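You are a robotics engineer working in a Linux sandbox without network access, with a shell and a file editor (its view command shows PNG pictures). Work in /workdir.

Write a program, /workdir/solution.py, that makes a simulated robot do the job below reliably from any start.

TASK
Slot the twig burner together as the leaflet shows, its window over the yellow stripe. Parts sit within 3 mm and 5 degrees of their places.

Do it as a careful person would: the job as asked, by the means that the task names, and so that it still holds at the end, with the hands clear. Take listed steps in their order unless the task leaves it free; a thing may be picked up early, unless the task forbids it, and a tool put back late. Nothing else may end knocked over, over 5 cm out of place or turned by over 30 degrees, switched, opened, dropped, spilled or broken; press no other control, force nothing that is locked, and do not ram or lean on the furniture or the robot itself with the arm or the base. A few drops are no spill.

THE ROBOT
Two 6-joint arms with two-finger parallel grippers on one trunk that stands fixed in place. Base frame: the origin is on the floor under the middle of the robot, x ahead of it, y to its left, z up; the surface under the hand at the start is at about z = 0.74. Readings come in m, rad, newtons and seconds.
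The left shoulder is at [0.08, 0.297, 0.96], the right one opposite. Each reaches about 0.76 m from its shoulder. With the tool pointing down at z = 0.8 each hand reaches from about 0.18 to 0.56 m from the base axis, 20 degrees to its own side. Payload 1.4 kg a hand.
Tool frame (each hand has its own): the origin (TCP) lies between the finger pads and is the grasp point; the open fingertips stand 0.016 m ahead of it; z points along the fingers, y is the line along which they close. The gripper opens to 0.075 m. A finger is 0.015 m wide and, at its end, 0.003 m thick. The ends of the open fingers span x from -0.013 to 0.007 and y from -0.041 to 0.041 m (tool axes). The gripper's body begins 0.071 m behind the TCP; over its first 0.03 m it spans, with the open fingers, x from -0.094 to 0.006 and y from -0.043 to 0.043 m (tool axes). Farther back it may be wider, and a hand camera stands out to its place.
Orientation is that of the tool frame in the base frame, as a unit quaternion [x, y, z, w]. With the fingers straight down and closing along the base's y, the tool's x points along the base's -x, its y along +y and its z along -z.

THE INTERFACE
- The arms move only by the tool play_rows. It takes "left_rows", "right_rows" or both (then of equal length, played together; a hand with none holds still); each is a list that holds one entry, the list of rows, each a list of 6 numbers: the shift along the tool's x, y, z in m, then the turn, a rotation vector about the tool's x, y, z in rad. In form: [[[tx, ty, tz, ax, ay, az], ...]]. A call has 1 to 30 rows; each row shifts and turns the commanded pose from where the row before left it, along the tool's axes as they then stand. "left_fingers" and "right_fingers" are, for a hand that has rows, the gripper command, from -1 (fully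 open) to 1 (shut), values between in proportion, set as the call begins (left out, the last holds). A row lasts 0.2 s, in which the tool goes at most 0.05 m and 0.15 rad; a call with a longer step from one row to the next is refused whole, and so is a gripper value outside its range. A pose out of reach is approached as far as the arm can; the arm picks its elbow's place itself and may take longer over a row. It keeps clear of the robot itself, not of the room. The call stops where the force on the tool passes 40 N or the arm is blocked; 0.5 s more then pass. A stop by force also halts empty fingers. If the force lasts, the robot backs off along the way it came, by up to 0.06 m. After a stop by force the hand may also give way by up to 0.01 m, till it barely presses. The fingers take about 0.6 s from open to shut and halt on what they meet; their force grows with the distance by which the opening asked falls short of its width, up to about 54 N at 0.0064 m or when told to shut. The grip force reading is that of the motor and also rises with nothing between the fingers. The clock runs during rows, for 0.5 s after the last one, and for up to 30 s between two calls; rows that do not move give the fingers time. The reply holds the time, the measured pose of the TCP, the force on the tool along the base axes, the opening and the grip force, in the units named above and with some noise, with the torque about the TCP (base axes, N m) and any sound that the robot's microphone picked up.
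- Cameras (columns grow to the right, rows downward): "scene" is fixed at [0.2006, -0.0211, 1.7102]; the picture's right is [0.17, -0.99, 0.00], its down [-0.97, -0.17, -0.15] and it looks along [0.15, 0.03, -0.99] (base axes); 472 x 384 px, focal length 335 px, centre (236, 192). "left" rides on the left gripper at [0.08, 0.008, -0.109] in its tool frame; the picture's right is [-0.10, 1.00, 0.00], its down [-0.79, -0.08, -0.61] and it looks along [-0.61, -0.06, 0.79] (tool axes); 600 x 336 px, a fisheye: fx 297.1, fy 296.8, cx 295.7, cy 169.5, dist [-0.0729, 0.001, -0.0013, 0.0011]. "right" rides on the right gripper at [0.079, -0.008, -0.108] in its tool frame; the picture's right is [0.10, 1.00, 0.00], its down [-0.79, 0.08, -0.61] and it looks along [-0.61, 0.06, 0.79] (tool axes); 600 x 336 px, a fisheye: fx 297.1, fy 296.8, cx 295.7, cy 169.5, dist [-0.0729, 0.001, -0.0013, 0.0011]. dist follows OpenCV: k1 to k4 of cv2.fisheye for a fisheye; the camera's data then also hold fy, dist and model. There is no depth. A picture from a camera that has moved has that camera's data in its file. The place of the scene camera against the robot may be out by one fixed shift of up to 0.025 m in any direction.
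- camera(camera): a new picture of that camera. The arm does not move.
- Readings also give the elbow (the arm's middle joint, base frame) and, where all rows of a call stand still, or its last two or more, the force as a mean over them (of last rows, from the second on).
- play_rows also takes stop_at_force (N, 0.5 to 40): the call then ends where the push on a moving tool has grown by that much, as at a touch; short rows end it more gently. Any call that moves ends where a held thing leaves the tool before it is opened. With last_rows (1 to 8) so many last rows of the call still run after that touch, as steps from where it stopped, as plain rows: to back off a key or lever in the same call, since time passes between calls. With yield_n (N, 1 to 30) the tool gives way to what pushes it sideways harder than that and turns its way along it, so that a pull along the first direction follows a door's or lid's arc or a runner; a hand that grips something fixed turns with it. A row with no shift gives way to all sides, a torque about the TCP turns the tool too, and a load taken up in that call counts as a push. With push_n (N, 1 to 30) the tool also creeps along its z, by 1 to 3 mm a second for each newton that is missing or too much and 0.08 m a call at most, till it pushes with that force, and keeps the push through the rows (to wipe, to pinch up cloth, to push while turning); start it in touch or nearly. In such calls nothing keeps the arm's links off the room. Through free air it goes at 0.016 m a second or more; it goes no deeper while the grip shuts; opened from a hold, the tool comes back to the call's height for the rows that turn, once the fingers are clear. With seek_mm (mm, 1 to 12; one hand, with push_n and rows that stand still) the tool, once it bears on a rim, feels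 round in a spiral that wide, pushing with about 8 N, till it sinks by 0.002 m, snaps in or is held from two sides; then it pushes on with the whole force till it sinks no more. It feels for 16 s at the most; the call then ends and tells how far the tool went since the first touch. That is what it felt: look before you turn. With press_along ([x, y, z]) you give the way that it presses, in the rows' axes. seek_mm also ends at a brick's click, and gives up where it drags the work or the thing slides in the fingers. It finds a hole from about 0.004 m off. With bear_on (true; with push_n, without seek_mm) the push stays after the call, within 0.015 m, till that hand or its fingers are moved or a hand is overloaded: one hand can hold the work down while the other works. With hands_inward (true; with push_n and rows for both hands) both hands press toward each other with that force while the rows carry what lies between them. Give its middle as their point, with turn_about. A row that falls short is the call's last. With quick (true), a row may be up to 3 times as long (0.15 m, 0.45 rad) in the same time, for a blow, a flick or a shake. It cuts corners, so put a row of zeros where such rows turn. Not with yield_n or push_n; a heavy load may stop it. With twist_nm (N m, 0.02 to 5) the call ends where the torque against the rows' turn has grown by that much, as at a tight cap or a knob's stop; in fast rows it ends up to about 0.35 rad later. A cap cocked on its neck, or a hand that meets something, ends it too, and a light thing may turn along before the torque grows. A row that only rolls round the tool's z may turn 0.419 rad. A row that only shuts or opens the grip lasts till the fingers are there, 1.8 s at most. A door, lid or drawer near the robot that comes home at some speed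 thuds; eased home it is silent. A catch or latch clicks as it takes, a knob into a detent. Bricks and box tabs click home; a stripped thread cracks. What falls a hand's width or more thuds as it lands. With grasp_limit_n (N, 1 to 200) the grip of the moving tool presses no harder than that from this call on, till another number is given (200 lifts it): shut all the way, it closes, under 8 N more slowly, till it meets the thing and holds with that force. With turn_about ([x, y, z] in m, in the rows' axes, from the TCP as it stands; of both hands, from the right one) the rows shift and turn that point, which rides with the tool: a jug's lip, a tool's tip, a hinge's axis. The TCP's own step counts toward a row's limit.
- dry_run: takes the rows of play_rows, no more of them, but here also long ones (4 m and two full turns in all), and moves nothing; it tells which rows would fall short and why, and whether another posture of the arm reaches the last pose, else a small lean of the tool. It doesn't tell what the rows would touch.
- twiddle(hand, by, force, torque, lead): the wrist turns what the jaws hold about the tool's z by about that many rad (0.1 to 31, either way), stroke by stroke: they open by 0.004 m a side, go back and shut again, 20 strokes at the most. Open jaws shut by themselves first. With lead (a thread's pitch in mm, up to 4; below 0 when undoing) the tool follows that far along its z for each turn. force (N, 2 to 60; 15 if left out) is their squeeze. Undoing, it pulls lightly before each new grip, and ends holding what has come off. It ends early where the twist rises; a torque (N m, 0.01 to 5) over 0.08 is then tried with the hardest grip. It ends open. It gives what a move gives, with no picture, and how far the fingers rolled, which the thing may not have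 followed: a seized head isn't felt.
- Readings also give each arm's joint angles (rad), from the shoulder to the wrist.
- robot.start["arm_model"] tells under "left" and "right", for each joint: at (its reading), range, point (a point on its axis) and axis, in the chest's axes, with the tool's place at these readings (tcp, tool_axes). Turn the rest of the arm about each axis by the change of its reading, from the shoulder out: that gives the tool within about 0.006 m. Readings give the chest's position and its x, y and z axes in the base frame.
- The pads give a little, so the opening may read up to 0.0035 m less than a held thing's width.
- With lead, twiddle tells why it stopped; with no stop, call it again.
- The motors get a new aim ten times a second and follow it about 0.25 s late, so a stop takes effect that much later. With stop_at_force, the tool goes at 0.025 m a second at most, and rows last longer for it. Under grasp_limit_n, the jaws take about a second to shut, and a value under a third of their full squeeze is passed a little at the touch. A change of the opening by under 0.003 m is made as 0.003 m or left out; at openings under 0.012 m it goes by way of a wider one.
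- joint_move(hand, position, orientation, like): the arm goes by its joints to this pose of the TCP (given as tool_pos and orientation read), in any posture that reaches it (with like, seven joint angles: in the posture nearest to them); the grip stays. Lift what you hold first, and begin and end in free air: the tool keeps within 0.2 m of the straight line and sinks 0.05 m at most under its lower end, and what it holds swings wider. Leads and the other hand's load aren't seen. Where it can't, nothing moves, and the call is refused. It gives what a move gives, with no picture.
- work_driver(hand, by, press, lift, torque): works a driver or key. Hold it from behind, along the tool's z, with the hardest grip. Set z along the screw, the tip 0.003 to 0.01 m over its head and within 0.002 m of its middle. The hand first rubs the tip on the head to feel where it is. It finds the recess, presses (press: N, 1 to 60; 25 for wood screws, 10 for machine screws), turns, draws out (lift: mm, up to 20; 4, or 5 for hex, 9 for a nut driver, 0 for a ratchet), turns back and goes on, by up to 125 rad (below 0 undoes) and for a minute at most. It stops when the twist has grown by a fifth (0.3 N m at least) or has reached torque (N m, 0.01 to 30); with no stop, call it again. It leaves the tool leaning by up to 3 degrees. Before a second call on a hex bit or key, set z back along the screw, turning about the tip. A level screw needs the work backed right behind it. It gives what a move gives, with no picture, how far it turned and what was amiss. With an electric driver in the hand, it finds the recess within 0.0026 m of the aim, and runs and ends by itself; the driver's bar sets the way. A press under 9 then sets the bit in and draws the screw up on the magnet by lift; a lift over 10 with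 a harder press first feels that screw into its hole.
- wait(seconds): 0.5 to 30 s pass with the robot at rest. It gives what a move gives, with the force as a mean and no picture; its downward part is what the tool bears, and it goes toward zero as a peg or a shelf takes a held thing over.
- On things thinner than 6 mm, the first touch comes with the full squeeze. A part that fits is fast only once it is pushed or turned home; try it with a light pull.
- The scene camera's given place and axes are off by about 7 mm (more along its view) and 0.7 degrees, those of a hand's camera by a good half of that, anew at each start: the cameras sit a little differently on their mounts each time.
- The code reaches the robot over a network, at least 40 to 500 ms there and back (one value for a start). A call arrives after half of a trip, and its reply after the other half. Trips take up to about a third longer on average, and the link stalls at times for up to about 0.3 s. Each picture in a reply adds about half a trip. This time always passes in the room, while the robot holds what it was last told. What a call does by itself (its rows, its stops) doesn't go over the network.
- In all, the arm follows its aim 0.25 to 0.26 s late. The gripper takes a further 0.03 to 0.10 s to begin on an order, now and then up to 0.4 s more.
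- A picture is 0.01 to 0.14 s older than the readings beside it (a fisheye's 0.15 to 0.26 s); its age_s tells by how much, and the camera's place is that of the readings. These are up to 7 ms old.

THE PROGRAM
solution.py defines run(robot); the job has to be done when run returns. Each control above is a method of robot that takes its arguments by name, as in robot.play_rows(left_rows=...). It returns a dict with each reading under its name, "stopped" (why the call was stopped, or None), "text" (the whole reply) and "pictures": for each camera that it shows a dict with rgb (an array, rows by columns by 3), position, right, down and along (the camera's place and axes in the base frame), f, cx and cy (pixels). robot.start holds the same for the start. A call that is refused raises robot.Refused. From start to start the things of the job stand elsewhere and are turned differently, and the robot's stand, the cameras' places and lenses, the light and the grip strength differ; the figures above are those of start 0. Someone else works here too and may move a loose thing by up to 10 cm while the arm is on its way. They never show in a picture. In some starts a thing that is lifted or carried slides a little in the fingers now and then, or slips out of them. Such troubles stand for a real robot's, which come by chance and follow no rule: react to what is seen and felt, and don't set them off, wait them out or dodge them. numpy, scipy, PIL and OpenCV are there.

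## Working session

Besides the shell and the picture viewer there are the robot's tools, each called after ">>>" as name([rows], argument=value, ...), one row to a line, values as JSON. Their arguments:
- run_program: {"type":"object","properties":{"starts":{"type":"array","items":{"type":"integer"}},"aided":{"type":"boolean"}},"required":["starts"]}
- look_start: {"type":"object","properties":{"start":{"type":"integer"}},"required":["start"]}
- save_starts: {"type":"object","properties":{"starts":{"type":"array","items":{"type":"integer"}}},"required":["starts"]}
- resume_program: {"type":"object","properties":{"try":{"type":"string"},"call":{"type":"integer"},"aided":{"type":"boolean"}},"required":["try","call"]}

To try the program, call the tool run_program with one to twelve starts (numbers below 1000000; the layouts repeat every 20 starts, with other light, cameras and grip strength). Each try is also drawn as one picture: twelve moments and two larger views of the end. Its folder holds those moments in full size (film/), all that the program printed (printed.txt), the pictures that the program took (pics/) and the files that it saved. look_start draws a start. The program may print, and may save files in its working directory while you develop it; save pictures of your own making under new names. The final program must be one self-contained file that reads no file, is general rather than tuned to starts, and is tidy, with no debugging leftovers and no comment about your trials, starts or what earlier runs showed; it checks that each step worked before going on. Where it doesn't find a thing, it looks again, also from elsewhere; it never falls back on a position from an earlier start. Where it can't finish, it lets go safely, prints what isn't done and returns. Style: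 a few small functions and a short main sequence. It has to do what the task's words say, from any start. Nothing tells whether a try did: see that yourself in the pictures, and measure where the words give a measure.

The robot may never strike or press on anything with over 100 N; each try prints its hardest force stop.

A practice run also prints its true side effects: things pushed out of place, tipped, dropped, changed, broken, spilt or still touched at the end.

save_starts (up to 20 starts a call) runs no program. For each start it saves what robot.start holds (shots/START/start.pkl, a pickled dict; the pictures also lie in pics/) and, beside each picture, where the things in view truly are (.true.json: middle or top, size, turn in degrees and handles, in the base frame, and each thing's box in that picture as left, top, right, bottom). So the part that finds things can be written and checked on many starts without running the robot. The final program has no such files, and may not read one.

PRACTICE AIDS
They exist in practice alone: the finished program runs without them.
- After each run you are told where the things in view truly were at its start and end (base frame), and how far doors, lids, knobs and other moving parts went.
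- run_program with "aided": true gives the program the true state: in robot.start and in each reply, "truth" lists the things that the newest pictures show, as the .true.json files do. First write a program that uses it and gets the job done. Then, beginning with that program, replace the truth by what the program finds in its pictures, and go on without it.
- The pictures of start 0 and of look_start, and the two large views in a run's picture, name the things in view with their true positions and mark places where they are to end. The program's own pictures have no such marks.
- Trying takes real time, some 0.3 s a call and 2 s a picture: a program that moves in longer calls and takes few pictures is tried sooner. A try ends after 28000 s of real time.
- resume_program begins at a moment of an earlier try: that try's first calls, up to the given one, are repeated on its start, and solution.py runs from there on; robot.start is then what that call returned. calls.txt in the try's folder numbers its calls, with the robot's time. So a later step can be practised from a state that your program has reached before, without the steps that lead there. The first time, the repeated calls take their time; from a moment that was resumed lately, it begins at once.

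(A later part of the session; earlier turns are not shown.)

```bash
cd /workdir && ls && wc -l src/*.py && cat src/00_head.py src/35_part.py src/40_arm.py
```

```text
build.py
cal.pkl
dev.py
devtail.py
e1.py
ed.py
exp1.py
exp2.py
exp3.py
exp4.py
exp5.py
exp6.py
exp_motion.py
fa
footfits.pkl
fs.py
geo0.py
lay.py
lay_t.py
lg
lib0.py
names.py
pics
plot.py
rect.py
res.py
res2.py
runs
shots
show.py
sm
solution.py
src
src_026
st.py
start0
t1.py
t10.py
t11.py
t12.py
t13.py
t14.py
t15.py
t16.py
t17.py
t18.py
t19.py
t2.py
t20.py
t21.py
t22.py
t23.py
t3.py
t4.py
t5.py
t6.py
t7.py
t8.py
t9.py
view
zoom.py
   78 src/00_head.py
   71 src/10_shape.py
   62 src/15_parts.py
  112 src/20_picture.py
   91 src/30_belief.py
   69 src/35_part.py
  205 src/40_arm.py
  128 src/50_bench.py
   97 src/55_search.py
  162 src/60_plan.py
  139 src/65_fitting.py
  290 src/70_job.py
 1504 total
from collections import namedtuple
from contextlib import suppress
from itertools import product

import cv2
import numpy as np
from scipy.linalg import block_diag
from scipy.ndimage import gaussian_filter1d
from scipy.sparse.csgraph import dijkstra
from scipy.spatial.transform import Rotation

MM, DEG = 1e-3, np.pi / 180
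X, Y, Z = np.eye(3)
TABLE = 0.74
DOWN = np.diag([-1., 1, -1, 1])


class Trouble(Exception):
    """A step that could not be done."""


class Slip(Exception):
    """The held part has left the fingers."""


# ---------------------------------------------------------------- poses

def pose(shift=(0, 0, 0), turn=(0, 0, 0)):
    """A 4 x 4 pose from a shift and a rotation vector or matrix."""
    turn = np.asarray(turn, float)
    result = np.eye(4)
    result[:3, :3] = turn if turn.ndim == 2 else cv2.Rodrigues(turn)[0]
    result[:3, 3] = shift
    return result


def inverse(a):
    return np.linalg.inv(a)


def carry(a, points):
    """Points that are given in the frame `a`, in the frame that `a` is given in."""
    return points @ a[:3, :3].T + a[:3, 3]


def raised(a, height):
    return pose(height * Z) @ a


def pointing(point, yaw, pitch):
    """A tool pose with the fingers down, pitched forward and then turned about the vertical (degrees)."""
    return pose(point, yaw * DEG * Z) @ pose(turn=-pitch * DEG * Y) @ DOWN


def step_of(a):
    """The shift and the rotation vector of a pose, as six numbers."""
    return np.r_[a[:3, 3], Rotation.from_matrix(a[:3, :3]).as_rotvec()]


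def stepped(a, step):
    return a @ pose(step[:3], step[3:])


def adjoint(a):
    """Takes a small step in the frame `a` to the same motion in the frame that `a` is given in."""
    turn = a[:3, :3]
    return np.block([[turn, np.cross(a[:3, 3], turn.T).T], [np.zeros((3, 3)), turn]])


def between(a, b, count):
    """So many even steps on the straight way from one pose to another."""
    step = step_of(inverse(a) @ b)
    return [stepped(a, step * (k + 1) / count) for k in range(count)]


def unit(v):
    return v / (np.linalg.norm(v, axis=-1, keepdims=True) + 1e-12)



Berth = namedtuple('Berth', 'base place entry')  # a place in the frame of a body, and the way from its rim down to it


class Part(Body):
    """A part of the burner. It waits in its `slot`, if it has one, and belongs on its `seat`; `berth` is the one
    of the two where it now stands."""

    def __init__(self, belief, name, shape, seat, hold, spans, weight, corner=(0, 0), shifts=(0,), leans=(0,)):
        """In mm: `hold` is how far the fingertips reach below its top, `spans` its width between them at each
        yaw of the hand and `corner` the point that goes in first."""
        super().__init__(belief, name, shape)
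        self.seat, self.hold, self.spans, self.weight = seat, hold * MM, spans, weight
        self.corner, self.shifts, self.leans = np.r_[corner, 0] * MM, shifts, leans
        self.height, self.slot, self.berth, self.barred = 2 * shape.half[2], None, None, []

    @property
    def done(self):
        return self.berth is self.seat

    def grip(self, yaw, pitch, shift):
        """The tool's pose in the part's frame."""
        tips = 7.3 * MM * np.sin(pitch * DEG) + 14 * MM * np.cos(pitch * DEG)
        level = self.height - self.hold + tips
        return pose(turn=yaw * DEG * Z) @ pointing(((shift - 4 * np.sin(pitch * DEG)) * MM, 0, level), 0, pitch)

    def leaning(self, lean):
        """A turn about the part's length, between the fingers."""
        pivot = (self.height - self.hold / 2) * Z
        return pose(pivot, lean * DEG * X) @ pose(-pivot)

    def balls(self):
        """Balls that fill the part, in the frame that its place is given in."""
        radius = np.clip(self.shape.half.min() * 1.3, 10 * MM, 14 * MM)
        inner = np.maximum(self.shape.half - radius * 0.6, 0)
        spots = np.stack(np.meshgrid(*[np.linspace(-h, h, int(h / 0.013) + 1 + (h > 0)) for h in inner]), -1).reshape(-1, 3)
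        return np.c_[carry(self.place, spots + self.shape.middle), np.full(len(spots), radius)]


def make_parts(belief, foot):
    """The parts in the leaflet's order."""
    def make(name, shape, seat, *args, **more):
        x, y, z, yaw, entry = seat
        return Part(belief, name, shape, Berth(foot, pose(np.array([x, y, z]) * MM, yaw * DEG * Z), entry * MM), *args, **more)

    liner, side = Shape(block(-41, 41, -6.5, 6.5, 0, 114)), sheet(SIDE_PLATE)
    return [make('fire grate', grate_shape(), (0, 0, 4, 0, 8), 13, [52], 2, (41, 26), (0, 15, -15), (0, 11, -11)),
            make('left liner', liner, (0, 36.2, 4, 0, 8), 24, [13], 2, (41, 6.5)),
            make('right liner', liner, (0, -36.2, 4, 0, 8), 24, [13], 2, (41, 6.5)),
            make('right side plate', side, (0, -48, 5, 0, 7), 7, [3], 3.2, (23, 1.5)),
            make('left side plate', side, (0, 48, 5, 0, 7), 7, [3], 3.2, (23, 1.5)),
            make('plain plate', sheet(END_PLATE), (48, 0, 12, 90, 110), 16, [3], 3),
            make('window plate', sheet(END_PLATE, [WINDOW]), (-48, 0, 12, 90, 110), 16, [3], 3),
            make('flue top', flue_shape(), (0, 0, 122, 0, 7), 12, [55.4, 67.8], 3),
            make('lower pot bar', sheet(LOWER_BAR), (0, 0, 129, 0, 13), 14, [3], 0.7, shifts=(0, 20, 35, -20, -35)),
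            make('upper pot bar', sheet(UPPER_BAR), (0, 0, 129, 90, 33), 14, [3], 0.7, shifts=(20, 35, -30, -40))]


def make_combs(belief, parts):
    """The combs, each with the y of the slot in which a part stands."""
    combs = []
    for name, size, gap, slots in (('liner comb', (90, 100, 24), 14.5, {1: 26, 2: -26}),
                                   ('plate comb', (130, 135, 32), 4.5, {3: 54, 4: 18, 5: -18, 6: -54}),
                                   ('bar comb', (70, 75, 18), 4.5, {8: 20, 9: -20})):
        combs.append(Body(belief, name, comb_shape(*size, slots.values(), gap), wooden=True))
        for index, y in slots.items():
            parts[index].berth = parts[index].slot = Berth(combs[-1], pose((0, y * MM, 6 * MM)), (size[2] - 6) * MM)
    return combs


# ---------------------------------------------------------------- arms

JOINTS = [0, 1, 3, 4, 5, 6]
HAND_BALLS = np.array([(x, y, -80, 24) for x in (-75, -45, -12) for y in (-40, 0, 40)]
                      + [(-44, 0, -122, 38), (82, 0, -112, 22), (50, 0, -118, 12), (20, 0, -118, 12)]) * MM
FINGER_BALLS = np.array([(3, 1, 9, 7), (-1, 2, -4, 10), (-4, 5, -22, 13), (-24, 4, -24, 13),
                         (-8, 11, -46, 17), (-40, 9, -46, 17), (-70, 9, -56, 17)]) * MM


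class Chain:
    """The joints of an arm. Its methods take many postures or poses at a time."""

    def __init__(self, start, side):
        model = start['arm_model'][side]
        chest = pose(start['chest position'], np.array(start['chest axes']).T)
        self.at, self.limits = np.array(model['at'])[JOINTS], np.array(model['range'])[JOINTS]
        self.points = carry(chest, np.array(model['point'])[JOINTS])
        self.axes = unit(np.array(model['axis'])[JOINTS] @ chest[:3, :3].T)
        self.tool = chest @ pose(model['tcp'], Rotation.from_matrix(np.array(model['tool_axes']).T).as_matrix())
        self.crossed = np.cross(self.axes[:, None], -np.eye(3))

    def forward(self, angles):
        """The tool's pose, and a point on each joint's axis with its direction."""
        turn = (angles - self.at)[..., None, None]
        joints = np.zeros(angles.shape + (4, 4)) + np.eye(4)
        joints[..., :3, :3] += np.sin(turn) * self.crossed + (1 - np.cos(turn)) * (self.crossed @ self.crossed)
        joints[..., :3, 3] = self.points - np.einsum('...jab,jb->...ja', joints[..., :3, :3], self.points)
        for j in range(1, 6):
            joints[..., j, :, :] = joints[..., j - 1, :, :] @ joints[..., j, :, :]
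        points, axes = (np.einsum('...jab,jb->...ja', joints[..., :3, :3], v) for v in (self.points, self.axes))
        return joints[..., 5, :, :] @ self.tool, points + joints[..., :3, 3], axes

    def solve(self, goals, near=None, bent=0):
        """The joint angles for these poses, less `bent`, and how far each posture stays from the ends of the range."""
        goals = np.asarray(goals)
        if near is None:
            ahead = goals[..., :3, 3] - self.points[0]
            heading = np.arctan2(ahead[..., 1], ahead[..., 0])
            facing = np.arctan2(-goals[..., 0, 1], goals[..., 1, 1])
            roll = (heading - facing + np.pi) % (2 * np.pi) - np.pi
            near = np.stack([heading, roll], -1) @ np.eye(6)[[0, 5]] * self.axes[0, 2] + (0, 0.5, 1.5, 0.8, 1.57, 0)
        angles = np.zeros(goals.shape[:-2] + (6,)) + near
        for _ in range(20):
            tool, points, axes = self.forward(angles)
            turn = Rotation.from_matrix(goals[..., :3, :3] @ np.swapaxes(tool[..., :3, :3], -1, -2)).as_rotvec()
            miss = np.concatenate([goals[..., :3, 3] - tool[..., :3, 3], turn], -1)
            if np.abs(miss).max() < 1e-6:
                break
            rates = np.concatenate([np.cross(axes, tool[..., None, :3, 3] - points), axes], -1)
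            step = np.linalg.solve(rates @ np.swapaxes(rates, -1, -2) + 1e-5 * np.eye(6), rates @ miss[..., None])[..., 0]
            angles += step / np.maximum(1, np.abs(step).max(-1, keepdims=True) / 0.4)
        stretch = np.linalg.norm(points[..., 3, :] - points[..., 1, :], axis=-1)
        full = np.linalg.norm(np.diff(self.points[1:4], axis=0), axis=1).sum()
        hand = np.einsum('...ab,nb->...na', tool[..., :3, :], [(0.085, 0, -0.115, 1), (-0.08, 0, -0.08, 1), (0, 0, 0, 1)])
        upper = np.linspace(points[..., 1, :] - 0.04 * Z, points[..., 2, :], 6)
        folded = np.linalg.norm(upper[..., None, :] - hand, axis=-1).min((0, -1))
        angles = angles - bent
        room = np.minimum(angles - self.limits[:, 0], self.limits[:, 1] - angles).min(-1)
        room = np.minimum(room, 10 * np.minimum(full - stretch, folded - 0.09))
        return angles, np.where(np.abs(miss).max(-1) < 1e-4, room, -1)


class Arm:
    """An arm with its camera. `read` is the tool's pose as the motors tell it, `tool` as it is believed to be."""

    ERRORS = np.r_[np.full(6, 0.02),                    # joint offsets
                   0, 0.003, 0.004, 0.015, 0.02, 0.01,  # sag for each N m of weight
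                   np.full(6, 0.001),                   # backlash
                   np.full(6, 0.0012),                  # what changes with each move
                   doubt(3, 0.3),                       # the shoulder's place
                   doubt((3, 3, 5), 0.3)]               # the camera's place

    def __init__(self, robot, belief, side):
        self.robot, self.belief, self.side = robot, belief, side
        self.chain = Chain(robot.start, side)
        self.cells = belief.enrol(self, self.ERRORS)
        self.errors = np.zeros(len(self.cells))
        self.errors[12] = 0.002
        self.angles, self.lash, self.held, self.grasp = self.chain.at, np.zeros(6), None, 0
        self.take(robot.start)
        self.aim = self.read
        self.mount = inverse(self.read) @ Picture(robot.start['pictures'][side]).given

    def correct(self, change):
        self.errors += change
        self.refresh()

    def bends(self, angles):
        """How the joints' true angles differ from these readings with each of the errors."""
        tool, points, axes = self.chain.forward(angles)
        centres = np.vstack([(points[1:3] + points[2:4]) / 2, points[4:], carry(tool, (-0.044, 0, -0.08)), tool[:3, 3]])
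        weights = np.r_[15, 10, 5, 4, 7, self.held.weight if self.held else 0]
        torque = [axes[j] @ np.cross(centres - points[j], -Z)[max(j - 1, 0):].T @ weights[max(j - 1, 0):] for j in range(6)]
        return np.hstack([np.eye(6), np.diag(torque), np.diag(self.lash), np.eye(6)])

    def refresh(self):
        shoulder = pose(self.chain.points[0])
        self.base = stepped(shoulder, self.errors[24:30]) @ inverse(shoulder)
        bent, points, axes = self.chain.forward(self.angles + self.bend @ self.errors[:24])
        self.tool = self.base @ bent @ inverse(self.chain.forward(self.angles)[0]) @ self.read
        self.rates = np.hstack([np.c_[np.cross(points, axes), axes].T @ self.bend, adjoint(shoulder)])

    def slopes(self):
        return self.belief.slopes(self.cells[:30], self.rates)

    def camera(self):
        """The camera's believed pose and its slopes."""
        place = stepped(self.tool @ self.mount, self.errors[30:])
        return place, self.slopes() + self.belief.slopes(self.cells[30:], adjoint(place))

    def take(self, reply):
        self.reply = reply
        self.opening = reply[self.side + '_width']
        self.shape = hand_shape(self.opening / MM)
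        turn = Rotation.from_quat(reply[self.side + '_orientation']).as_matrix()
        self.arrive(pose(reply[self.side + '_tool_pos'], turn), np.array(reply[self.side + '_joint angles'])[JOINTS])

    def arrive(self, read, near):
        """Notes a new reading; the farther the joints went, the less of their last error holds."""
        angles = self.chain.solve(read, near)[0]
        went, self.angles, self.read = angles - self.angles, angles, read
        self.lash = np.clip(self.lash - went / 0.0022, -1, 1)
        kept = np.exp(-np.abs(went) / 0.01 - np.abs(went).max() / 0.03)
        passing, offsets = self.cells[18:24], self.cells[:6]
        self.errors[18:24] *= kept
        self.belief.rewrite(passing, self.belief.slopes(passing, np.diag(kept)), np.diag((1 - kept ** 2) * self.ERRORS[18:24] ** 2))
        self.belief.cover[offsets, offsets] += np.abs(went) * 0.0015 ** 2
        self.bend = self.bends(angles)
        self.refresh()

    def posture(self, goal):
        """The readings of the joints at which the tool truly is at this pose."""
        angles = self.chain.solve(inverse(self.base) @ goal)[0]
        return angles - self.bends(angles) @ self.errors[:24]

    def postures(self, goals):
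        """The same for many poses, more roughly, with the room that the joints have left."""
        return self.chain.solve(inverse(self.base) @ goals, bent=self.bend @ self.errors[:24])

    def play(self, aims, rest=1, opening=None, **options):
        """Plays one row to each of these poses and tells whether they all ran."""
        aims, lag = [self.aim] + list(aims), self.aim @ inverse(self.read)
        rows = [step_of(inverse(a) @ b).tolist() for a, b in zip(aims, aims[1:])] + [[0.] * 6] * rest
        if opening is not None:
            options[self.side + '_fingers'] = float(np.clip(1 - opening / 0.0375, -1, 1))
        for first in range(0, len(rows), 30):
            self.take(self.robot.play_rows(**{self.side + '_rows': [rows[first:first + 30]]}, **options))
            stopped, short = self.reply['stopped'], 'out of reach' in self.reply['text']
            self.aim = self.read if stopped else lag @ self.read if short else aims[-1]
            if self.held and self.opening < self.grasp - 1.5 * MM:
                raise Slip
            if stopped or short:
                return False
        return True

    def sweep(self, aims, pace, turn=0.08, **options):
        """Takes the aim straight to each of these poses in turn."""
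        way = [self.aim]
        for aim in aims:
            step = step_of(inverse(way[-1]) @ aim)
            way += between(way[-1], aim, int(max(np.linalg.norm(step[:3]) / pace, np.linalg.norm(step[3:]) / turn)) + 1)
        return self.play(way[1:], **options)

    def travel(self, postures, pace=0.035, **options):
        """Goes through these postures by the joints."""
        way, aims = [self.chain.solve(self.aim, self.angles)[0]] + list(postures), []
        if not self.held and np.abs(way[0] - self.angles).max() > 0.05:
            way[0], self.aim = self.angles, self.read
        for a, b in zip(way, way[1:]):
            tools = self.chain.forward(np.linspace(a, b, 9))[0]
            steps = np.array([step_of(step) for step in inverse(tools[:-1]) @ tools[1:]])
            need = max(np.linalg.norm(steps[:, :3], axis=1).max() / pace, np.linalg.norm(steps[:, 3:], axis=1).max() / 0.13)
            aims += list(self.chain.forward(np.linspace(a, b, int(8 * need) + 2)[1:])[0])
        return self.play(aims, **options)

    def glide(self, goal, pace=0.015, **options):
        """Goes straight toward this pose, by as much as it now lacks."""
        angles = self.chain.solve(self.aim @ inverse(self.tool) @ goal, self.angles)[0]
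        return self.sweep([self.chain.forward(np.clip(angles, *(self.chain.limits + (0.01, -0.01)).T))[0]], pace, **options)

    def settle(self, goal, within=1.2 * MM, tries=4):
        """Corrects what the soft joints leave over."""
        for _ in range(tries):
            miss = step_of(inverse(self.tool) @ goal)
            if np.linalg.norm(miss * (1, 1, 1, 0.08, 0.08, 0.08)) < within:
                break
            self.glide(goal)

    def grip(self, opening, **options):
        self.play([], rest=4, opening=opening, **options)

    def balls(self, angles, opening, truly=True):
        """Balls (x, y, z, radius) round the arm, the hand, its fingers and its load, in many postures:
        where they truly are, or where the robot takes them to be."""
        tool, points, _ = self.chain.forward(angles + truly * self.bend @ self.errors[:24])
        finger = FINGER_BALLS + (0, opening / 2, 0, 0)
        hand = np.vstack([HAND_BALLS, finger, finger * (1, -1, 1, 1)] + ([self.held.balls()] if self.held and truly else []))
        links = [points[..., j, :] * (1 - t) + points[..., j + 1, :] * t for j in (1, 2) for t in np.arange(1, 6) / 5]
        links = np.stack(links[2:] + [points[..., 4, :]], -2)
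        centres = np.concatenate([links, hand[:, :3] @ np.swapaxes(tool[..., :3, :3], -1, -2) + tool[..., None, :3, 3]], -2)
        radii = np.r_[np.full(links.shape[-2], 0.046), hand[:, 3]]
        centres = carry(self.base, centres) if truly else centres
        return np.concatenate([centres, np.broadcast_to(radii[:, None], centres.shape[:-1] + (1,))], -1)
```

```bash
cd /workdir && cat src/60_plan.py src/50_bench.py
```

```text
# ---------------------------------------------------------------- planning

TOP = ((0.5, 0, TABLE - 0.5), (1, 1, 0.5))
TRUNK = [((-0.1, 0, 0.826), (0.262, 0.45, 0.028)), ((0, 0, 1), (0.07, 0.07, 1))]  # the deck and the mast
UNSEEN = ((0.5, 0, TABLE), (0.33, 0.5, 0.16))  # where things may stand that have not been found

Grip = namedtuple('Grip', 'arm hold leaning span flip')


def box_gap(balls, boxes):
    """How far each set of balls stays from these boxes, each given by its pose and its half sizes."""
    gap = np.full(balls.shape[:-1], 1.)
    for place, half in boxes:
        out = np.abs(carry(inverse(place), balls[..., :3])) - half
        gap = np.minimum(gap, np.linalg.norm(np.maximum(out, 0), axis=-1) + np.minimum(out.max(-1), 0))
    return (gap - balls[..., 3]).min(-1)


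def clearance(bench, arm, angles, opening, skip=(), keep_out=(), fingers=True):
    """How far the arm stays in each posture from the table, the things on it, the trunk and the other arm."""
    balls, other = arm.balls(angles, opening), bench.other(arm)
    trunk = [(pose(middle), half) for middle, half in TRUNK]
    boxes = [(pose(middle), half) for middle, half in [TOP] + [UNSEEN] * bench.wary]
    boxes += [body.box for body in bench.bodies if body.holder is not arm and body not in skip]
    gaps = [box_gap(balls if fingers else balls[..., :9 + len(HAND_BALLS), :], boxes), box_gap(balls, trunk),
            box_gap(arm.balls(angles, opening, truly=False), trunk) - 0.008]
    for ball in [] if other in skip else np.vstack([other.balls(other.angles, other.opening), *keep_out]):
        gaps.append((np.linalg.norm(balls[..., :3] - ball[:3], axis=-1) - balls[..., 3]).min(-1) - ball[3] - 0.018)
    return np.min(gaps, 0)


def waypoints(bench, arm, ends):
    """Postures above and round the ends of a way and between them, with the hand tilted as at the ends or more."""
    tools = arm.chain.forward(ends)[0]
    middles = [pose((tools[0, :3, 3] + tools[1, :3, 3]) / 2, tool[:3, :3]) for tool in tools]
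    anywhere = [pose(bench.rng.uniform((0.22, -0.35, 0.9), (0.5, 0.35, 1.08)), tool[:3, :3]) for tool in list(tools) * 20]
    vias = []
    for tool in list(tools) + middles:
        back = unit((arm.chain.points[0] - tool[:3, 3]) * (1, 1, 0))
        side = np.cross(Z, back)
        for up, lean in ((0.025, 0), (0.05, 0), (0.09, 0), (0.13, 0), (0.18, 0), (0.06, 0.2), (0.1, 0.35), (0.15, 0.5)):
            for away in (0 * back, 0.05 * back, 0.11 * back, 0.07 * side, -0.07 * side):
                vias.append(pose(tool[:3, 3] + up * Z + away, lean * side) @ pose(turn=tool[:3, :3]))
    angles, room = arm.chain.solve(vias + anywhere)
    return angles[room > 0.08]


def route(bench, arm, goal, opening):
    """The postures of a short free way to this posture, or None."""
    def gaps(angles):
        return clearance(bench, arm, angles, opening)

    ends = np.array([arm.angles, goal])
    spots, tight = arm.chain.forward(ends)[0][:, :3, 3], gaps(ends)
    for margin in (0.022, 0.012):
        nodes = np.vstack([ends, waypoints(bench, arm, ends)])
        gap = np.r_[1, 1, gaps(nodes[2:])]
        nodes, gap = nodes[gap > margin], gap[gap > margin]
        length = np.linalg.norm((nodes[:, None] - nodes) * (4, 4, 3, 2, 1.5, 1), axis=2)
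        cost = length + 0.3 + 10 * np.maximum(0.06 - gap, 0)
        free = set()
        for _ in range(400):
            before = dijkstra(cost, indices=0, return_predecessors=True)[1]
            if before[1] < 0:
                break
            way = [1]
            while way[0]:
                way.insert(0, before[way[0]])
            for a, b in set(zip(way, way[1:])) - free:
                angles = np.linspace(nodes[a], nodes[b], int(length[a, b] * 8) + 5)
                gone = np.linalg.norm(arm.chain.forward(angles)[0][:, None, :3, 3] - spots, axis=2)
                if np.any(gaps(angles) < np.minimum(margin, (tight - 0.002 + 0.15 * gone).min(1))):
                    cost[a, b] = cost[b, a] = 0
                    cost[[a, b]] *= 1.03
                    break
                free.add((a, b))
            else:
                return nodes[way[1:]]


def go(bench, arm, goal, opening=None):
    """Takes the tool to this pose through free air."""
    for _ in range(3):
        way = route(bench, arm, arm.posture(goal), max(arm.opening, opening or 0))
        if way is None:
            continue
        if arm.travel(way, pace=0.025 if arm.held else 0.04, rest=2, opening=opening):
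            return
        if np.linalg.norm(step_of(inverse(arm.tool) @ goal) * (1, 1, 1, 0.1, 0.1, 0.1)) < 0.02:
            return
    raise Trouble(f'the {arm.side} hand finds no free way')


def park(bench, arm):
    side = np.sign(arm.chain.points[0, 1])
    goal = pointing((0.29, 0.41 * side, 1), 15 * side, 10)
    if np.linalg.norm(arm.tool[:3, 3] - goal[:3, 3]) > 0.04:
        go(bench, arm, goal)


def watch(bench, arm, bodies, focus, keep_out=()):
    """Takes the arm's camera to where it sees these bodies best round a point; tells whether it got there."""
    tools = []
    for yaw in range(-165, 181, 15):
        for pitch in range(0, 61, 12):
            for distance, tilt in ((0.16, 18), (0.2, 12), (0.2, 24), (0.25, 18), (0.25, 30), (0.32, 24), (0.36, 20)):
                spot = arm.mount[:3, 3] + distance * np.array([-np.sin(tilt * DEG), 0, np.cos(tilt * DEG)])
                tools.append(pointing(focus, yaw, pitch) @ pose(-spot))
    tools = np.array(tools)
    angles, room = arm.postures(tools)
    tools, angles = tools[room > 0.12], angles[room > 0.12]
    free = clearance(bench, arm, angles, 0.075, keep_out=keep_out) > 0.02
    tools = bench.rng.permutation(tools[free])[:70]
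    for tool in sorted(tools, key=lambda tool: bench.blur(arm, tool, bodies, focus))[:8]:
        with suppress(Trouble):
            go(bench, arm, tool, 0.075)
            return True
    return False


def headroom(bench, part):
    """How far a part has to rise to be clear of what it stands in."""
    points = carry(part.pose, part.shape.point)
    balls = np.c_[points, np.full(len(points), MM)]
    tops = [carry(body.pose, body.shape.a)[:, 2].max() for body in bench.bodies
            if body is not part and box_gap(balls, [body.box]) < 0]
    return max(tops, default=TABLE + 0.012) - points[:, 2].min() + 0.018


def strain(bench, arm, part, tools, lift):
    """A cost for holding the part at each of these tool poses and so much higher; infinite where it cannot be done."""
    angles, room = arm.postures(np.concatenate([tools, raised(tools, lift)]))
    opening = min(max(part.spans) * MM + 0.02, 0.075)
    gap = clearance(bench, arm, angles, opening, [part, bench.other(arm)], fingers=False)
    for posture in part.barred:
        room[np.abs(angles - posture).max(1) < 0.12] = 0
    room, gap = room.reshape(2, -1).min(0), gap.reshape(2, -1).min(0)
    return np.where((room > 0.03) & (gap > 0.003), 6 * np.maximum(0.25 - room, 0) + 60 * np.maximum(0.02 - gap, 0), np.inf)


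def best_grip(bench, part, berth):
    """The best way to take a part and set it on this berth, or None."""
    options = list(product(range(0, 360, 180 // len(part.spans)), range(-25, 61, 5), part.shifts))
    holds = np.array([part.grip(*option) for option in options])
    base = np.array([abs(pitch - 15) / 30 + (yaw % 180) / 120 + abs(shift) / 60 for yaw, pitch, shift in options])
    best = (np.inf, None)
    for arm in bench.arms:
        picks = {lean: strain(bench, arm, part, part.pose @ part.leaning(lean) @ holds, headroom(bench, part)) + abs(lean) / 20
                 for lean in part.leans}
        seats = {flip: strain(bench, arm, part, berth.base.pose @ berth.place @ pose(turn=flip * DEG * Z) @ holds, berth.entry + 0.02)
                 for flip in (0, 180)}
        for lean, flip in product(picks, seats):
            cost = base + picks[lean] + seats[flip]
            index = cost.argmin()
            if cost[index] < best[0]:
                span = part.spans[options[index][0] % 180 // 90] * MM
                best = cost[index], Grip(arm, holds[index], part.leaning(lean), span, pose(turn=flip * DEG * Z))
                chosen = options[index] + (lean, round(float(picks[lean][index]), 1), round(float(seats[flip][index]), 1))
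    if best[1]: say('  grip', best[1].arm.side, chosen)
    return best[1]


# ---------------------------------------------------------------- looking

SIGHT_FLOOR = np.diag(doubt(0.08, 0.04) ** 2)


class Overhead(Body):
    """The fixed camera."""
    side = 'scene'

    def camera(self):
        return self.pose, self.slopes()


def relative(eye, body):
    """The believed pose of a body, or of a tool, in a camera's frame, and its slopes."""
    camera, slopes = eye.camera()
    place = body.tool if body is eye else body.pose
    return inverse(camera) @ place, adjoint(inverse(place)) @ (body.slopes() - slopes)


class Bench:
    """The robot and the things before it."""

    def __init__(self, robot):
        self.robot, self.belief, self.rng = robot, Belief(), np.random.default_rng(1)
        self.arms = [Arm(robot, self.belief, side) for side in ('left', 'right')]
        self.foot = Body(self.belief, 'foot plate', foot_shape(), stripe=STRIPE)
        self.parts = make_parts(self.belief, self.foot)
        self.combs = make_combs(self.belief, self.parts)
        self.leaflet = Body(self.belief, 'leaflet', Shape(block(0, 100, -240, 240, 0, 297), piece=200))
        self.overhead = Overhead(self.belief, 'scene camera', None)
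        self.overhead.put(Picture(robot.start['pictures']['scene']).given, doubt(17, 0.7))
        self.wary = True
        self.lenses = {arm: Picture(robot.start['pictures'][arm.side]) for arm in self.arms}

    @property
    def bodies(self):
        return [body for body in [self.foot, self.leaflet] + self.combs + self.parts if body.place is not None]

    def other(self, arm):
        return self.arms[1 - self.arms.index(arm)]

    def covers(self, camera, but=None):
        """The shapes that may hide something, with their poses in the camera's frame."""
        back = inverse(camera)
        return ([(body.shape, back @ body.pose) for body in self.bodies if body is not but]
                + [(arm.shape, back @ arm.tool) for arm in self.arms if arm is not but])

    def riders(self, base):
        return [part for part in self.parts if part.berth and part.berth.base is base]

    def rack(self, base):
        """Believes the parts that stand in a comb or on the foot plate to be at their places in it."""
        for part in self.riders(base):
            part.put(part.berth.place, doubt((2 if base.wooden else 0.5, 0.4, 0.3), (0.8, 0.2, 0.3)), base)

    def jog(self, thing, shift):
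        """Allows for a thing having slid on the table by about so many mm."""
        thing.loosen(doubt((shift, shift, 0), (0, 0, shift * 0.7)))
        self.rack(thing)

    def snap(self, eye):
        picture = Picture(self.robot.camera(camera=eye.side)['pictures'][eye.side])
        if eye in self.arms:
            eye.arrive(picture.given @ inverse(eye.mount), eye.angles)
        return picture

    def chart(self, picture, eye, but=()):
        cube = np.vstack([np.eye(3), -np.eye(3)])
        covers = [carry(body.pose, body.shape.a) for body in self.bodies if body not in but]
        covers += [ball[:3] + ball[3] * cube for arm in self.arms if arm is not eye for ball in arm.balls(arm.angles, arm.opening)]
        return Chart(picture, eye.camera()[0], covers)

    def search(self, picture, eye, body, moved=True):
        """Looks for a thing all over a picture, and tells whether it was there."""
        riders, camera = self.riders(body), eye.camera()[0]
        score, place = self.chart(picture, eye, [body] + riders if moved else self.bodies).find(body, riders)
        say('  search', eye.side, body.name, round(float(score), 2), step_of(place)[[0, 1, 5]] * (1e3, 1e3, 1 / DEG))
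        if score < 0.28:
            return False
        if moved:
            body.put(place, doubt((60, 60, 0.2), (0.1, 0.1, 20)))
        sight = unit(carry(inverse(place), camera[:3, 3]))
        firm = block_diag((np.eye(3) - np.outer(sight, sight)) / 0.004 ** 2, np.diag(Z) / (2.5 * DEG) ** 2)
        self.belief.learn(lambda: relative(eye, body), inverse(camera) @ place, firm)
        self.rack(body)
        return True

    def sight(self, picture, arm, body):
        """Matches a body, or the arm's own fingers, to a picture and learns from it.
        Tells whether it was there, or None if too little of it can be seen."""
        place, slopes = relative(arm, body)
        spread = self.belief.spread(slopes) + 4 * SIGHT_FLOOR
        covers = self.covers(arm.camera()[0], body)
        for turn in range(4):
            edges = Edges(picture, body.shape, place, covers + [(body.shape, place)])
            if len(edges.index) < 12:
                return None
            edges.match(spread, self.rng)
            place = stepped(place, edges.step)
            spread = inverse(edges.firm / 60 + inverse(spread))
            if np.abs(edges.slope @ edges.step).max() < 1.5:
                break
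        self.last = edges
        if edges.quality < 0.5:
            return False if len(edges.index) > 30 else None
        firm = np.linalg.solve(np.eye(6) + edges.firm @ SIGHT_FLOOR, edges.firm)
        self.belief.learn(lambda: relative(arm, body), place, firm)
        return True

    def look(self, arm, *bodies):
        """Takes a picture and sights the foot plate and these bodies; tells for each whether it was there."""
        picture = self.snap(arm)
        return {body: self.sight(picture, arm, body) for body in dict.fromkeys((self.foot,) + bodies)}

    def blur(self, arm, tool, bodies, focus):
        """How unsure the bodies' poses round a point would stay after a picture from this pose of the tool."""
        camera = tool @ inverse(arm.tool) @ arm.camera()[0]
        covers = self.covers(camera, arm) + [(arm.shape, inverse(camera) @ tool)]
        total = 0
        for body in bodies:
            slope = Edges(self.lenses[arm], body.shape, inverse(camera) @ body.pose, covers).slope
            lever = adjoint(pose(-carry(inverse(body.pose), focus)))
            left = lever @ inverse(slope.T @ slope / 2 + np.diag(doubt(3, 3) ** -2)) @ lever.T
            total += np.diag(left) @ (1, 1, 0.5, 0.002, 0.002, 0.003)
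        return np.sqrt(total)
```

```bash
cd /workdir && cat src/65_fitting.py src/70_job.py
```

```text
# ---------------------------------------------------------------- slotting in

def facing(part, berth):
    """The pose of a berth, turned whichever way round lies nearer to the part."""
    place = berth.base.pose @ berth.place
    return place if place[:3, 0] @ part.pose[:3, 0] > 0 else place @ pose(turn=np.pi * Z)


def sits(part, berth):
    """Whether the part's lower end is believed to be down in this berth."""
    corners = np.array(list(product((-1, 1), (-1, 1), (0,)))) * part.shape.half
    miss = (carry(inverse(facing(part, berth)) @ part.pose, corners) - corners) / MM
    return np.abs(miss).max() < 3.5 and miss[:, 2].mean() < 2


class Fitting:
    """Moves a held part about a berth. Offsets are in mm and degrees, and count from where its leading corner
    is level with the rim; x and y point to the two walls that this corner is to find."""

    def __init__(self, part, berth, flip):
        self.part, self.arm, self.berth = part, part.holder, berth
        self.place, self.depth = berth.place @ flip, berth.entry / MM
        aside = self.place[:3, 3] * (1, 1, 0)
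        outward = self.place[:3, 1] @ (aside if aside.any() else carry(inverse(berth.base.pose), self.arm.chain.points[0]))
        self.signs = np.array([np.sign(inverse(part.place)[0, 0]), np.sign(outward) or 1, 1])
        self.corner = pose(part.corner * self.signs)

    @property
    def rim(self):
        return raised(self.berth.base.pose @ self.place, self.berth.entry) @ self.corner

    @property
    def offset(self):
        return (inverse(self.rim) @ self.part.pose @ self.corner)[:3, 3] * self.signs / MM

    def goal(self, x, y, z, roll=0, pitch=0):
        turn = np.array([-roll * self.signs[1], pitch * self.signs[0], 0]) * DEG
        return self.rim @ pose(self.signs * (x, y, z) * MM, turn) @ inverse(self.part.place @ self.corner)

    def hover(self, *offsets):
        """Comes down to these offsets in free air, and notes how far the aim then lies from the tool."""
        goal = self.goal(*offsets)
        self.arm.glide(raised(goal, 7 * MM))
        self.arm.settle(raised(goal, 5 * MM), 1.5 * MM, 2)
        self.arm.glide(goal, pace=3 * MM)
        self.lag = self.arm.aim @ inverse(self.arm.tool)

    def aim(self, x, y, z, roll=0, pitch=0, bear_x=0, bear_y=0):
        """The aim for these offsets. To bear sideways, the wrist is told to swing the corner so much farther."""
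        rim, wrist = self.rim, self.arm.chain.forward(self.arm.angles)[1][4]
        swing = np.cross(rim[:3, :3] @ (self.signs * (bear_x, bear_y, 0) * MM), Z) / (wrist[2] - rim[2, 3])
        return pose(wrist, swing) @ pose(-wrist) @ self.lag @ self.goal(x, y, z, roll, pitch)

    def push(self, *stops, pace=2.5 * MM):
        """Aims at these offsets in turn; the soft joints yield to what the part meets."""
        self.arm.sweep([self.aim(*stop) for stop in stops], pace, 0.02)
        say('    ', np.array(stops[-1]), self.offset)
        return self.offset

    def find_wall(self, tilt):
        """Draws the leading corner across the rim until it drops in and meets the wall."""
        landed = self.push((-3, -3, -3.5, *tilt))[2]
        for bear in range(6, 31, 6) if landed < 3 else ():
            _, across, height = self.push((-3, -3, -3.5 - bear / 15, *tilt, 0, bear), pace=1.2 * MM)
            dropped = height < min(landed - 0.9, 0.3) or height < -2.5
            if across > (-1 if dropped else 5):
                return dropped
        return landed < 3

    def corner_first(self, roll=5, pitch=4):
        """Sets one corner into the pocket, draws it to the two walls and then rights the part."""
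        self.arm.glide(self.goal(-3, 2, 11, roll, pitch), pace=8 * MM)
        self.hover(-3, -3, 3, roll, pitch)
        if not self.find_wall((roll, pitch)) or self.push((-3, 0, -6, roll, pitch, 0, 8), (-3, 0, -9, roll, pitch, 0, 3))[2] > -1:
            return
        for bear in (12, 19, 26):
            if self.push((0, 0, -8, roll, pitch, bear, 4))[0] > -1.7:
                break
        firm = 8 if self.part.corner[1] > 0.02 else 3
        self.push((0, 0, -9, 0, pitch, bear, firm), (0, 0, -12, 0, -0.5, bear - 3, firm), (0, 0, -self.depth - 9))

    def lower(self, x, z, y=0, pitch=0):
        """Steers down to this height, and tells whether it got there."""
        for level in np.linspace(self.offset[2], z, int(abs(self.offset[2] - z) / 14) + 2)[1:]:
            for _ in range(2):
                self.arm.glide(self.goal(x, y, level, 0, pitch), pace=4 * MM)
                say('     lower', np.array([x, y, level, pitch]), self.offset)
                if self.offset[2] < level + 3.5:
                    break
            else:
                return False
        return True

    def steer(self, *offsets):
        self.arm.settle(self.goal(*offsets), 1 * MM)
        say('     steer', np.array(offsets), self.offset)

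    def ease(self, x, z, pitch=0):
        """Lowers the part; where it jams, backs off a little and goes on."""
        for _ in range(3):
            if self.lower(x, z, 0, pitch):
                return True
            self.steer(x, 0, self.offset[2] + 8, 0, pitch)
        return False

    def straight(self):
        """Sets the part down level, and where it stays on the rim tries again a little to either side."""
        self.hover(0, 0, 4)
        for y in (0, 0.8, -0.8, 1.6, -1.6):
            self.steer(0, y, 2.5)
            if self.lower(0, -5.5, y):
                return self.lower(0, -self.depth - 3)

    def interlock(self, sides):
        """Slides an end plate down the slits of the side plates. These may lean, so it is tilted to catch the
        one that leans out more, and draws that one along until it is over the other."""
        back = inverse(self.berth.base.pose @ self.place)
        spots = [carry(back @ side.pose, (x * MM, 0, 62 * MM)) for side in sides for x in (-48, 48)]
        near, far = sorted((spot[0] / MM for spot in spots if abs(spot[1]) < 0.02), key=abs)
        self.signs[0] = np.sign(far)
        self.corner = pose((48 * MM * self.signs[0], 0, 0))
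        first, second = abs(far) - 48, max(48 - abs(near), -4.5)
        say('     leans', near, far)
        self.hover(first, 0, 5, 0, 6)
        self.steer(first, 0, 4, 0, 6)
        if not self.ease(first, -47, pitch=6):
            return
        for shift in (0, -2, 2):
            self.steer(first + shift, 0, -50, 0, 6)
            if self.lower(first + shift, -62, pitch=6):
                break
        else:
            return
        for shift in (0, 2, -2):
            self.steer(second + shift, 0, -61, 0, 6)
            if self.lower(second + shift, -65) and self.lower(0, -75):
                return self.ease(0, -113)


# ---------------------------------------------------------------- finding

def withdraw(bench):
    """Lifts the hands over whatever may stand about, and parks them."""
    for arm in bench.arms:
        if arm.tool[2, 3] < 0.93:
            arm.glide(raised(arm.tool, 0.93 - arm.tool[2, 3]))
    bench.wary = True
    for arm in bench.arms:
        park(bench, arm)


def locate(bench, things):
    """Searches the table for these things, with the fixed camera and then with those on the hands."""
    withdraw(bench)
    picture = bench.snap(bench.overhead)
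    if bench.leaflet.place is None:
        edge = bench.chart(picture, bench.overhead).leaflet() @ pose(turn=24 * DEG * Y)
        bench.leaflet.put(inverse(bench.overhead.pose) @ edge, doubt(3, 1), bench.overhead)
    missing = [thing for thing in things if not bench.search(picture, bench.overhead, thing)]
    for (x, y), arm in product(((0.32, 0.1), (0.24, 0.18), (0.42, 0.2)), bench.arms):
        if missing and not arm.held:
            go(bench, arm, pointing((x, y * np.sign(arm.chain.points[0, 1]), 0.97), 0, 0), 0.075)
            picture = bench.snap(arm)
            missing = [thing for thing in missing if not bench.search(picture, arm, thing)]
            park(bench, arm)
    if missing:
        raise Trouble(f'the {missing[0].name} is not to be found')
    bench.wary = False


def survey(bench):
    """Finds everything, and learns from the foot plate how far each arm is from its readings."""
    things = [bench.foot] + bench.combs + [bench.parts[7], bench.parts[0]]
    for arm in bench.arms:
        bench.sight(bench.lenses[arm], arm, arm)
    locate(bench, things)
    bench.wary = True
    for arm in bench.arms:
        for _ in range(4):
            watch(bench, arm, [bench.foot], bench.foot.pose[:3, 3])
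            picture = bench.snap(arm)
            if bench.search(picture, arm, bench.foot, moved=False) and bench.sight(picture, arm, bench.foot):
                break
        else:
            raise Trouble(f'the {arm.side} camera does not find the foot plate')
        with suppress(Trouble):
            go(bench, arm, pointing((0.33, 0.17 * np.sign(arm.chain.points[0, 1]), 0.98), 0, 0))
        bench.look(arm, arm, *things, *bench.parts)
        park(bench, arm)
    bench.wary = False


def base_of(part):
    return part.berth.base if part.berth else part


def in_place(bench, arm, part, shift):
    """Looks at a part that waits to be taken, allowing for a shift; tells whether it is still there."""
    bench.jog(base_of(part), shift)
    seen = bench.look(arm, base_of(part), part)
    return bool(seen[part]) and seen[base_of(part)] is not False


def seek(bench, part):
    """Finds a part that has slipped from the fingers."""
    withdraw(bench)
    bench.wary = False
    arm = min(bench.arms, key=lambda arm: np.linalg.norm(arm.tool[:3, 3] - part.pose[:3, 3]))
    if part.slot is None:
        return locate(bench, [part])
    part.berth = part.slot
    bench.rack(part.slot.base)
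    watch(bench, arm, [part], carry(part.pose, part.height * Z))
    if not in_place(bench, arm, part, 2):
        part.berth = None
        raise Trouble(f'the {part.name} has fallen')


# ---------------------------------------------------------------- taking

def choose_grip(bench, part):
    grip = best_grip(bench, part, part.seat)
    if grip is None:
        raise Trouble(f'no hand reaches both the {part.name} and its place')
    park(bench, bench.other(grip.arm))
    return grip


def close_in(bench, part, grip, opening):
    """Brings the open fingers round a part, looking again on the way; tells whether it stayed where it was."""
    def goal(height):
        return raised(part.pose @ grip.leaning @ grip.hold, height)

    go(bench, grip.arm, goal(part.hold + 0.025), opening)
    for height, shift in ((part.hold + 0.006, 1.5), (0, 0.7)):
        if not in_place(bench, grip.arm, part, shift):
            return False
        if not grip.arm.glide(goal(height)):
            raise Trouble(f'the {grip.arm.side} hand does not get to the {part.name}')
        grip.arm.settle(goal(height))
    if not in_place(bench, grip.arm, part, 0.7):
        return False
    grip.arm.settle(goal(0))
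    return True


def take(bench, part):
    """One try at taking a part up; returns the grip if it worked."""
    arm = choose_grip(bench, part).arm
    watch(bench, arm, [part], carry(part.pose, part.height * Z))
    if not in_place(bench, arm, part, 3):
        return None
    grip = choose_grip(bench, part)
    arm, opening = grip.arm, min(grip.span + 0.022, 0.075)
    try:
        if not close_in(bench, part, grip, opening):
            return None
    except Trouble:
        part.barred.append(arm.posture(part.pose @ grip.leaning @ grip.hold))
        return None
    arm.grip(0)
    note('gripped', arm, part)
    if abs(arm.opening - grip.span + 0.0005) > 0.002:
        arm.grip(opening)
        return None
    lift(bench, part, grip)
    return grip


def lift(bench, part, grip):
    """Raises a part that has just been gripped out of what it stands in."""
    arm, clear = grip.arm, raised(grip.arm.tool, headroom(bench, part))
    part.hand_to(arm)
    part.place, part.berth = part.place @ grip.leaning, None
    part.loosen(doubt(1.5, 1.5), inverse(part.place))
    arm.held, arm.grasp = part, arm.opening
    arm.glide(clear, rest=2)
    arm.settle(clear, 4 * MM, 2)
    check_hold(bench, arm)
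    note('lifted', arm, part)


def check_hold(bench, arm, *eyes):
    """Sees how the held part now sits in the fingers."""
    part = arm.held
    for slide in (0.7, 3, 8):
        part.loosen(doubt((slide, 0.1, slide), (0.1, slide, 0.1)), inverse(part.place))
        if all([bench.look(eye, part)[part] is not False for eye in (arm,) + eyes]):
            return


def pick(bench, part):
    for _ in range(6):
        grip = take(bench, part)
        if grip:
            return grip
        locate(bench, [base_of(part)])
    raise Trouble(f'the {part.name} could not be taken up')


# ---------------------------------------------------------------- fitting

def post_lookout(bench, fitting, sides):
    """Brings the free hand's camera to where it sees the part go in; returns that arm, if it found a place."""
    arm, other = fitting.arm, bench.other(fitting.arm)
    tools = [fitting.goal(0, 0, z) for z in (-fitting.depth, -fitting.depth / 2, 35)] + [fitting.goal(0, 0, 0, 6, 5)]
    swept = [arm.balls(arm.posture(tool), 0.03) for tool in tools]
    return [other] if watch(bench, other, [fitting.part, fitting.berth.base] + sides, fitting.rim[:3, 3], swept) else []


def line_up(bench, fitting, eyes, sides):
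    """Sights the held part and its berth; tells whether the berth is still about where it was."""
    base = fitting.berth.base
    for shift in (0.7, 4):
        bench.jog(base, shift)
        for side in sides:
            side.loosen(doubt(0.2, (0 if bench.parts[5].done else 2.5, 0, 0.3)))
        seen = [bench.look(eye, base, fitting.part, *(sides or bench.riders(base)))[base] for eye in eyes]
        if True in seen or False not in seen:
            return True
    return False


def fit(bench, fitting):
    """Sets a held part into its berth and lets go; tells whether it then sits there."""
    part, arm, lookout = fitting.part, fitting.arm, None
    seating = fitting.berth is part.seat
    sides = bench.parts[3:5] if seating and part in bench.parts[5:7] else []
    cornered = seating and part.corner.any()
    for _ in range(10):
        if lookout is None:
            go(bench, arm, fitting.goal(0, 20 * (cornered and part.slot is not None), 20))
            check_hold(bench, arm)
            lookout = post_lookout(bench, fitting, sides)
            checkpoint(bench, 'fit ' + part.name)
        if not line_up(bench, fitting, lookout + [arm], sides):
            lookout = locate(bench, [fitting.berth.base])
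            continue
        fitting.interlock(sides) if sides else fitting.corner_first() if cornered else fitting.straight()
        if fitting.offset[2] < 3 - fitting.depth:
            bench.jog(fitting.berth.base, 0.5)
            check_hold(bench, arm, *lookout)
            note('tried', arm, part)
            if sits(part, fitting.berth):
                return release(bench, fitting, lookout)
        arm.glide(raised(arm.tool, (20 - fitting.offset[2]) * MM), pace=8 * MM)
        check_hold(bench, arm)
        note('missed', arm, part)
    raise Trouble(f'the {part.name} does not go in')


def let_go(arm):
    """Takes the strain out of the arm, so that the hand does not spring away, opens it and lifts it."""
    part, arm.held = arm.held, None
    part.hand_to(None)
    arm.sweep([raised(arm.read, 2 * MM)], 0.045, 0.14)
    arm.grip(min(arm.grasp + 0.013, 0.075))
    arm.glide(raised(arm.tool, 0.045))


def release(bench, fitting, lookout):
    part, arm = fitting.part, fitting.arm
    let_go(arm)
    part.loosen(doubt(0.6, (3 if part in bench.parts[1:5] else 0.7, 0.5, 0.5)))
    for eye in lookout + [arm]:
        bench.look(eye, part)
    note('left', arm, part)
    if sits(part, fitting.berth):
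        part.berth = fitting.berth
    park(bench, bench.other(arm))
    return part.berth is not None


def liner_tops(bench, arm):
    """How far from the middle of the burner the top of each liner is seen to be."""
    liners = bench.parts[1:3]
    for _ in range(3):
        watch(bench, arm, liners, carry(bench.foot.pose, 0.11 * Z))
        bench.jog(bench.foot, 0.5)
        for liner in liners:
            liner.put(liner.seat.place @ pose(turn=np.sign(liner.seat.place[1, 3]) * 3.5 * DEG * X), doubt(0.4, (4, 0.3, 0.4)), bench.foot)
        seen = bench.look(arm, *liners)
        if all(seen[liner] for liner in liners):
            break
    return [carry(inverse(bench.foot.pose) @ liner.pose, liner.height * Z)[1] for liner in liners]


def right_liners(bench, arm):
    """Looks whether a liner has tipped inward, and pushes it back with the shut fingers."""
    for _ in range(4):
        tops = liner_tops(bench, arm)
        say('  liner tops', np.array(tops) / MM)
        top = min(tops, key=abs)
        if abs(top) > 0.029:
            return
        start, end = (bench.foot.pose @ pointing((0, y, 0.123), 0, 15) for y in (top - 0.019 * np.sign(top), 0.024 * np.sign(top)))
        go(bench, arm, raised(start, 0.035), 0)
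        arm.glide(start)
        arm.settle(start, 2 * MM)
        arm.glide(end, pace=1.5 * MM)
        arm.glide(end, pace=1.5 * MM)
        arm.glide(raised(arm.tool, 0.04))
    raise Trouble('a liner does not stand upright')


def assemble(bench, part):
    for _ in range(5):
        try:
            grip = pick(bench, part)
            if fit(bench, Fitting(part, part.seat, grip.flip)):
                return right_liners(bench, grip.arm) if part in (bench.parts[4], bench.parts[6]) else None
        except Slip:
            say('  * slip', part.name, step_of(part.pose)[:3] / MM)
            part.holder.held = None
            part.hand_to(None)
            checkpoint(bench, 'slip ' + part.name)
            seek(bench, part)
    raise Trouble(f'the {part.name} does not stay in its place')


def run(robot):
    bench = Bench(robot)
    survey(bench)
    for part in bench.parts:
        checkpoint(bench, 'pick ' + part.name)
        assemble(bench, part)
    withdraw(bench)
```

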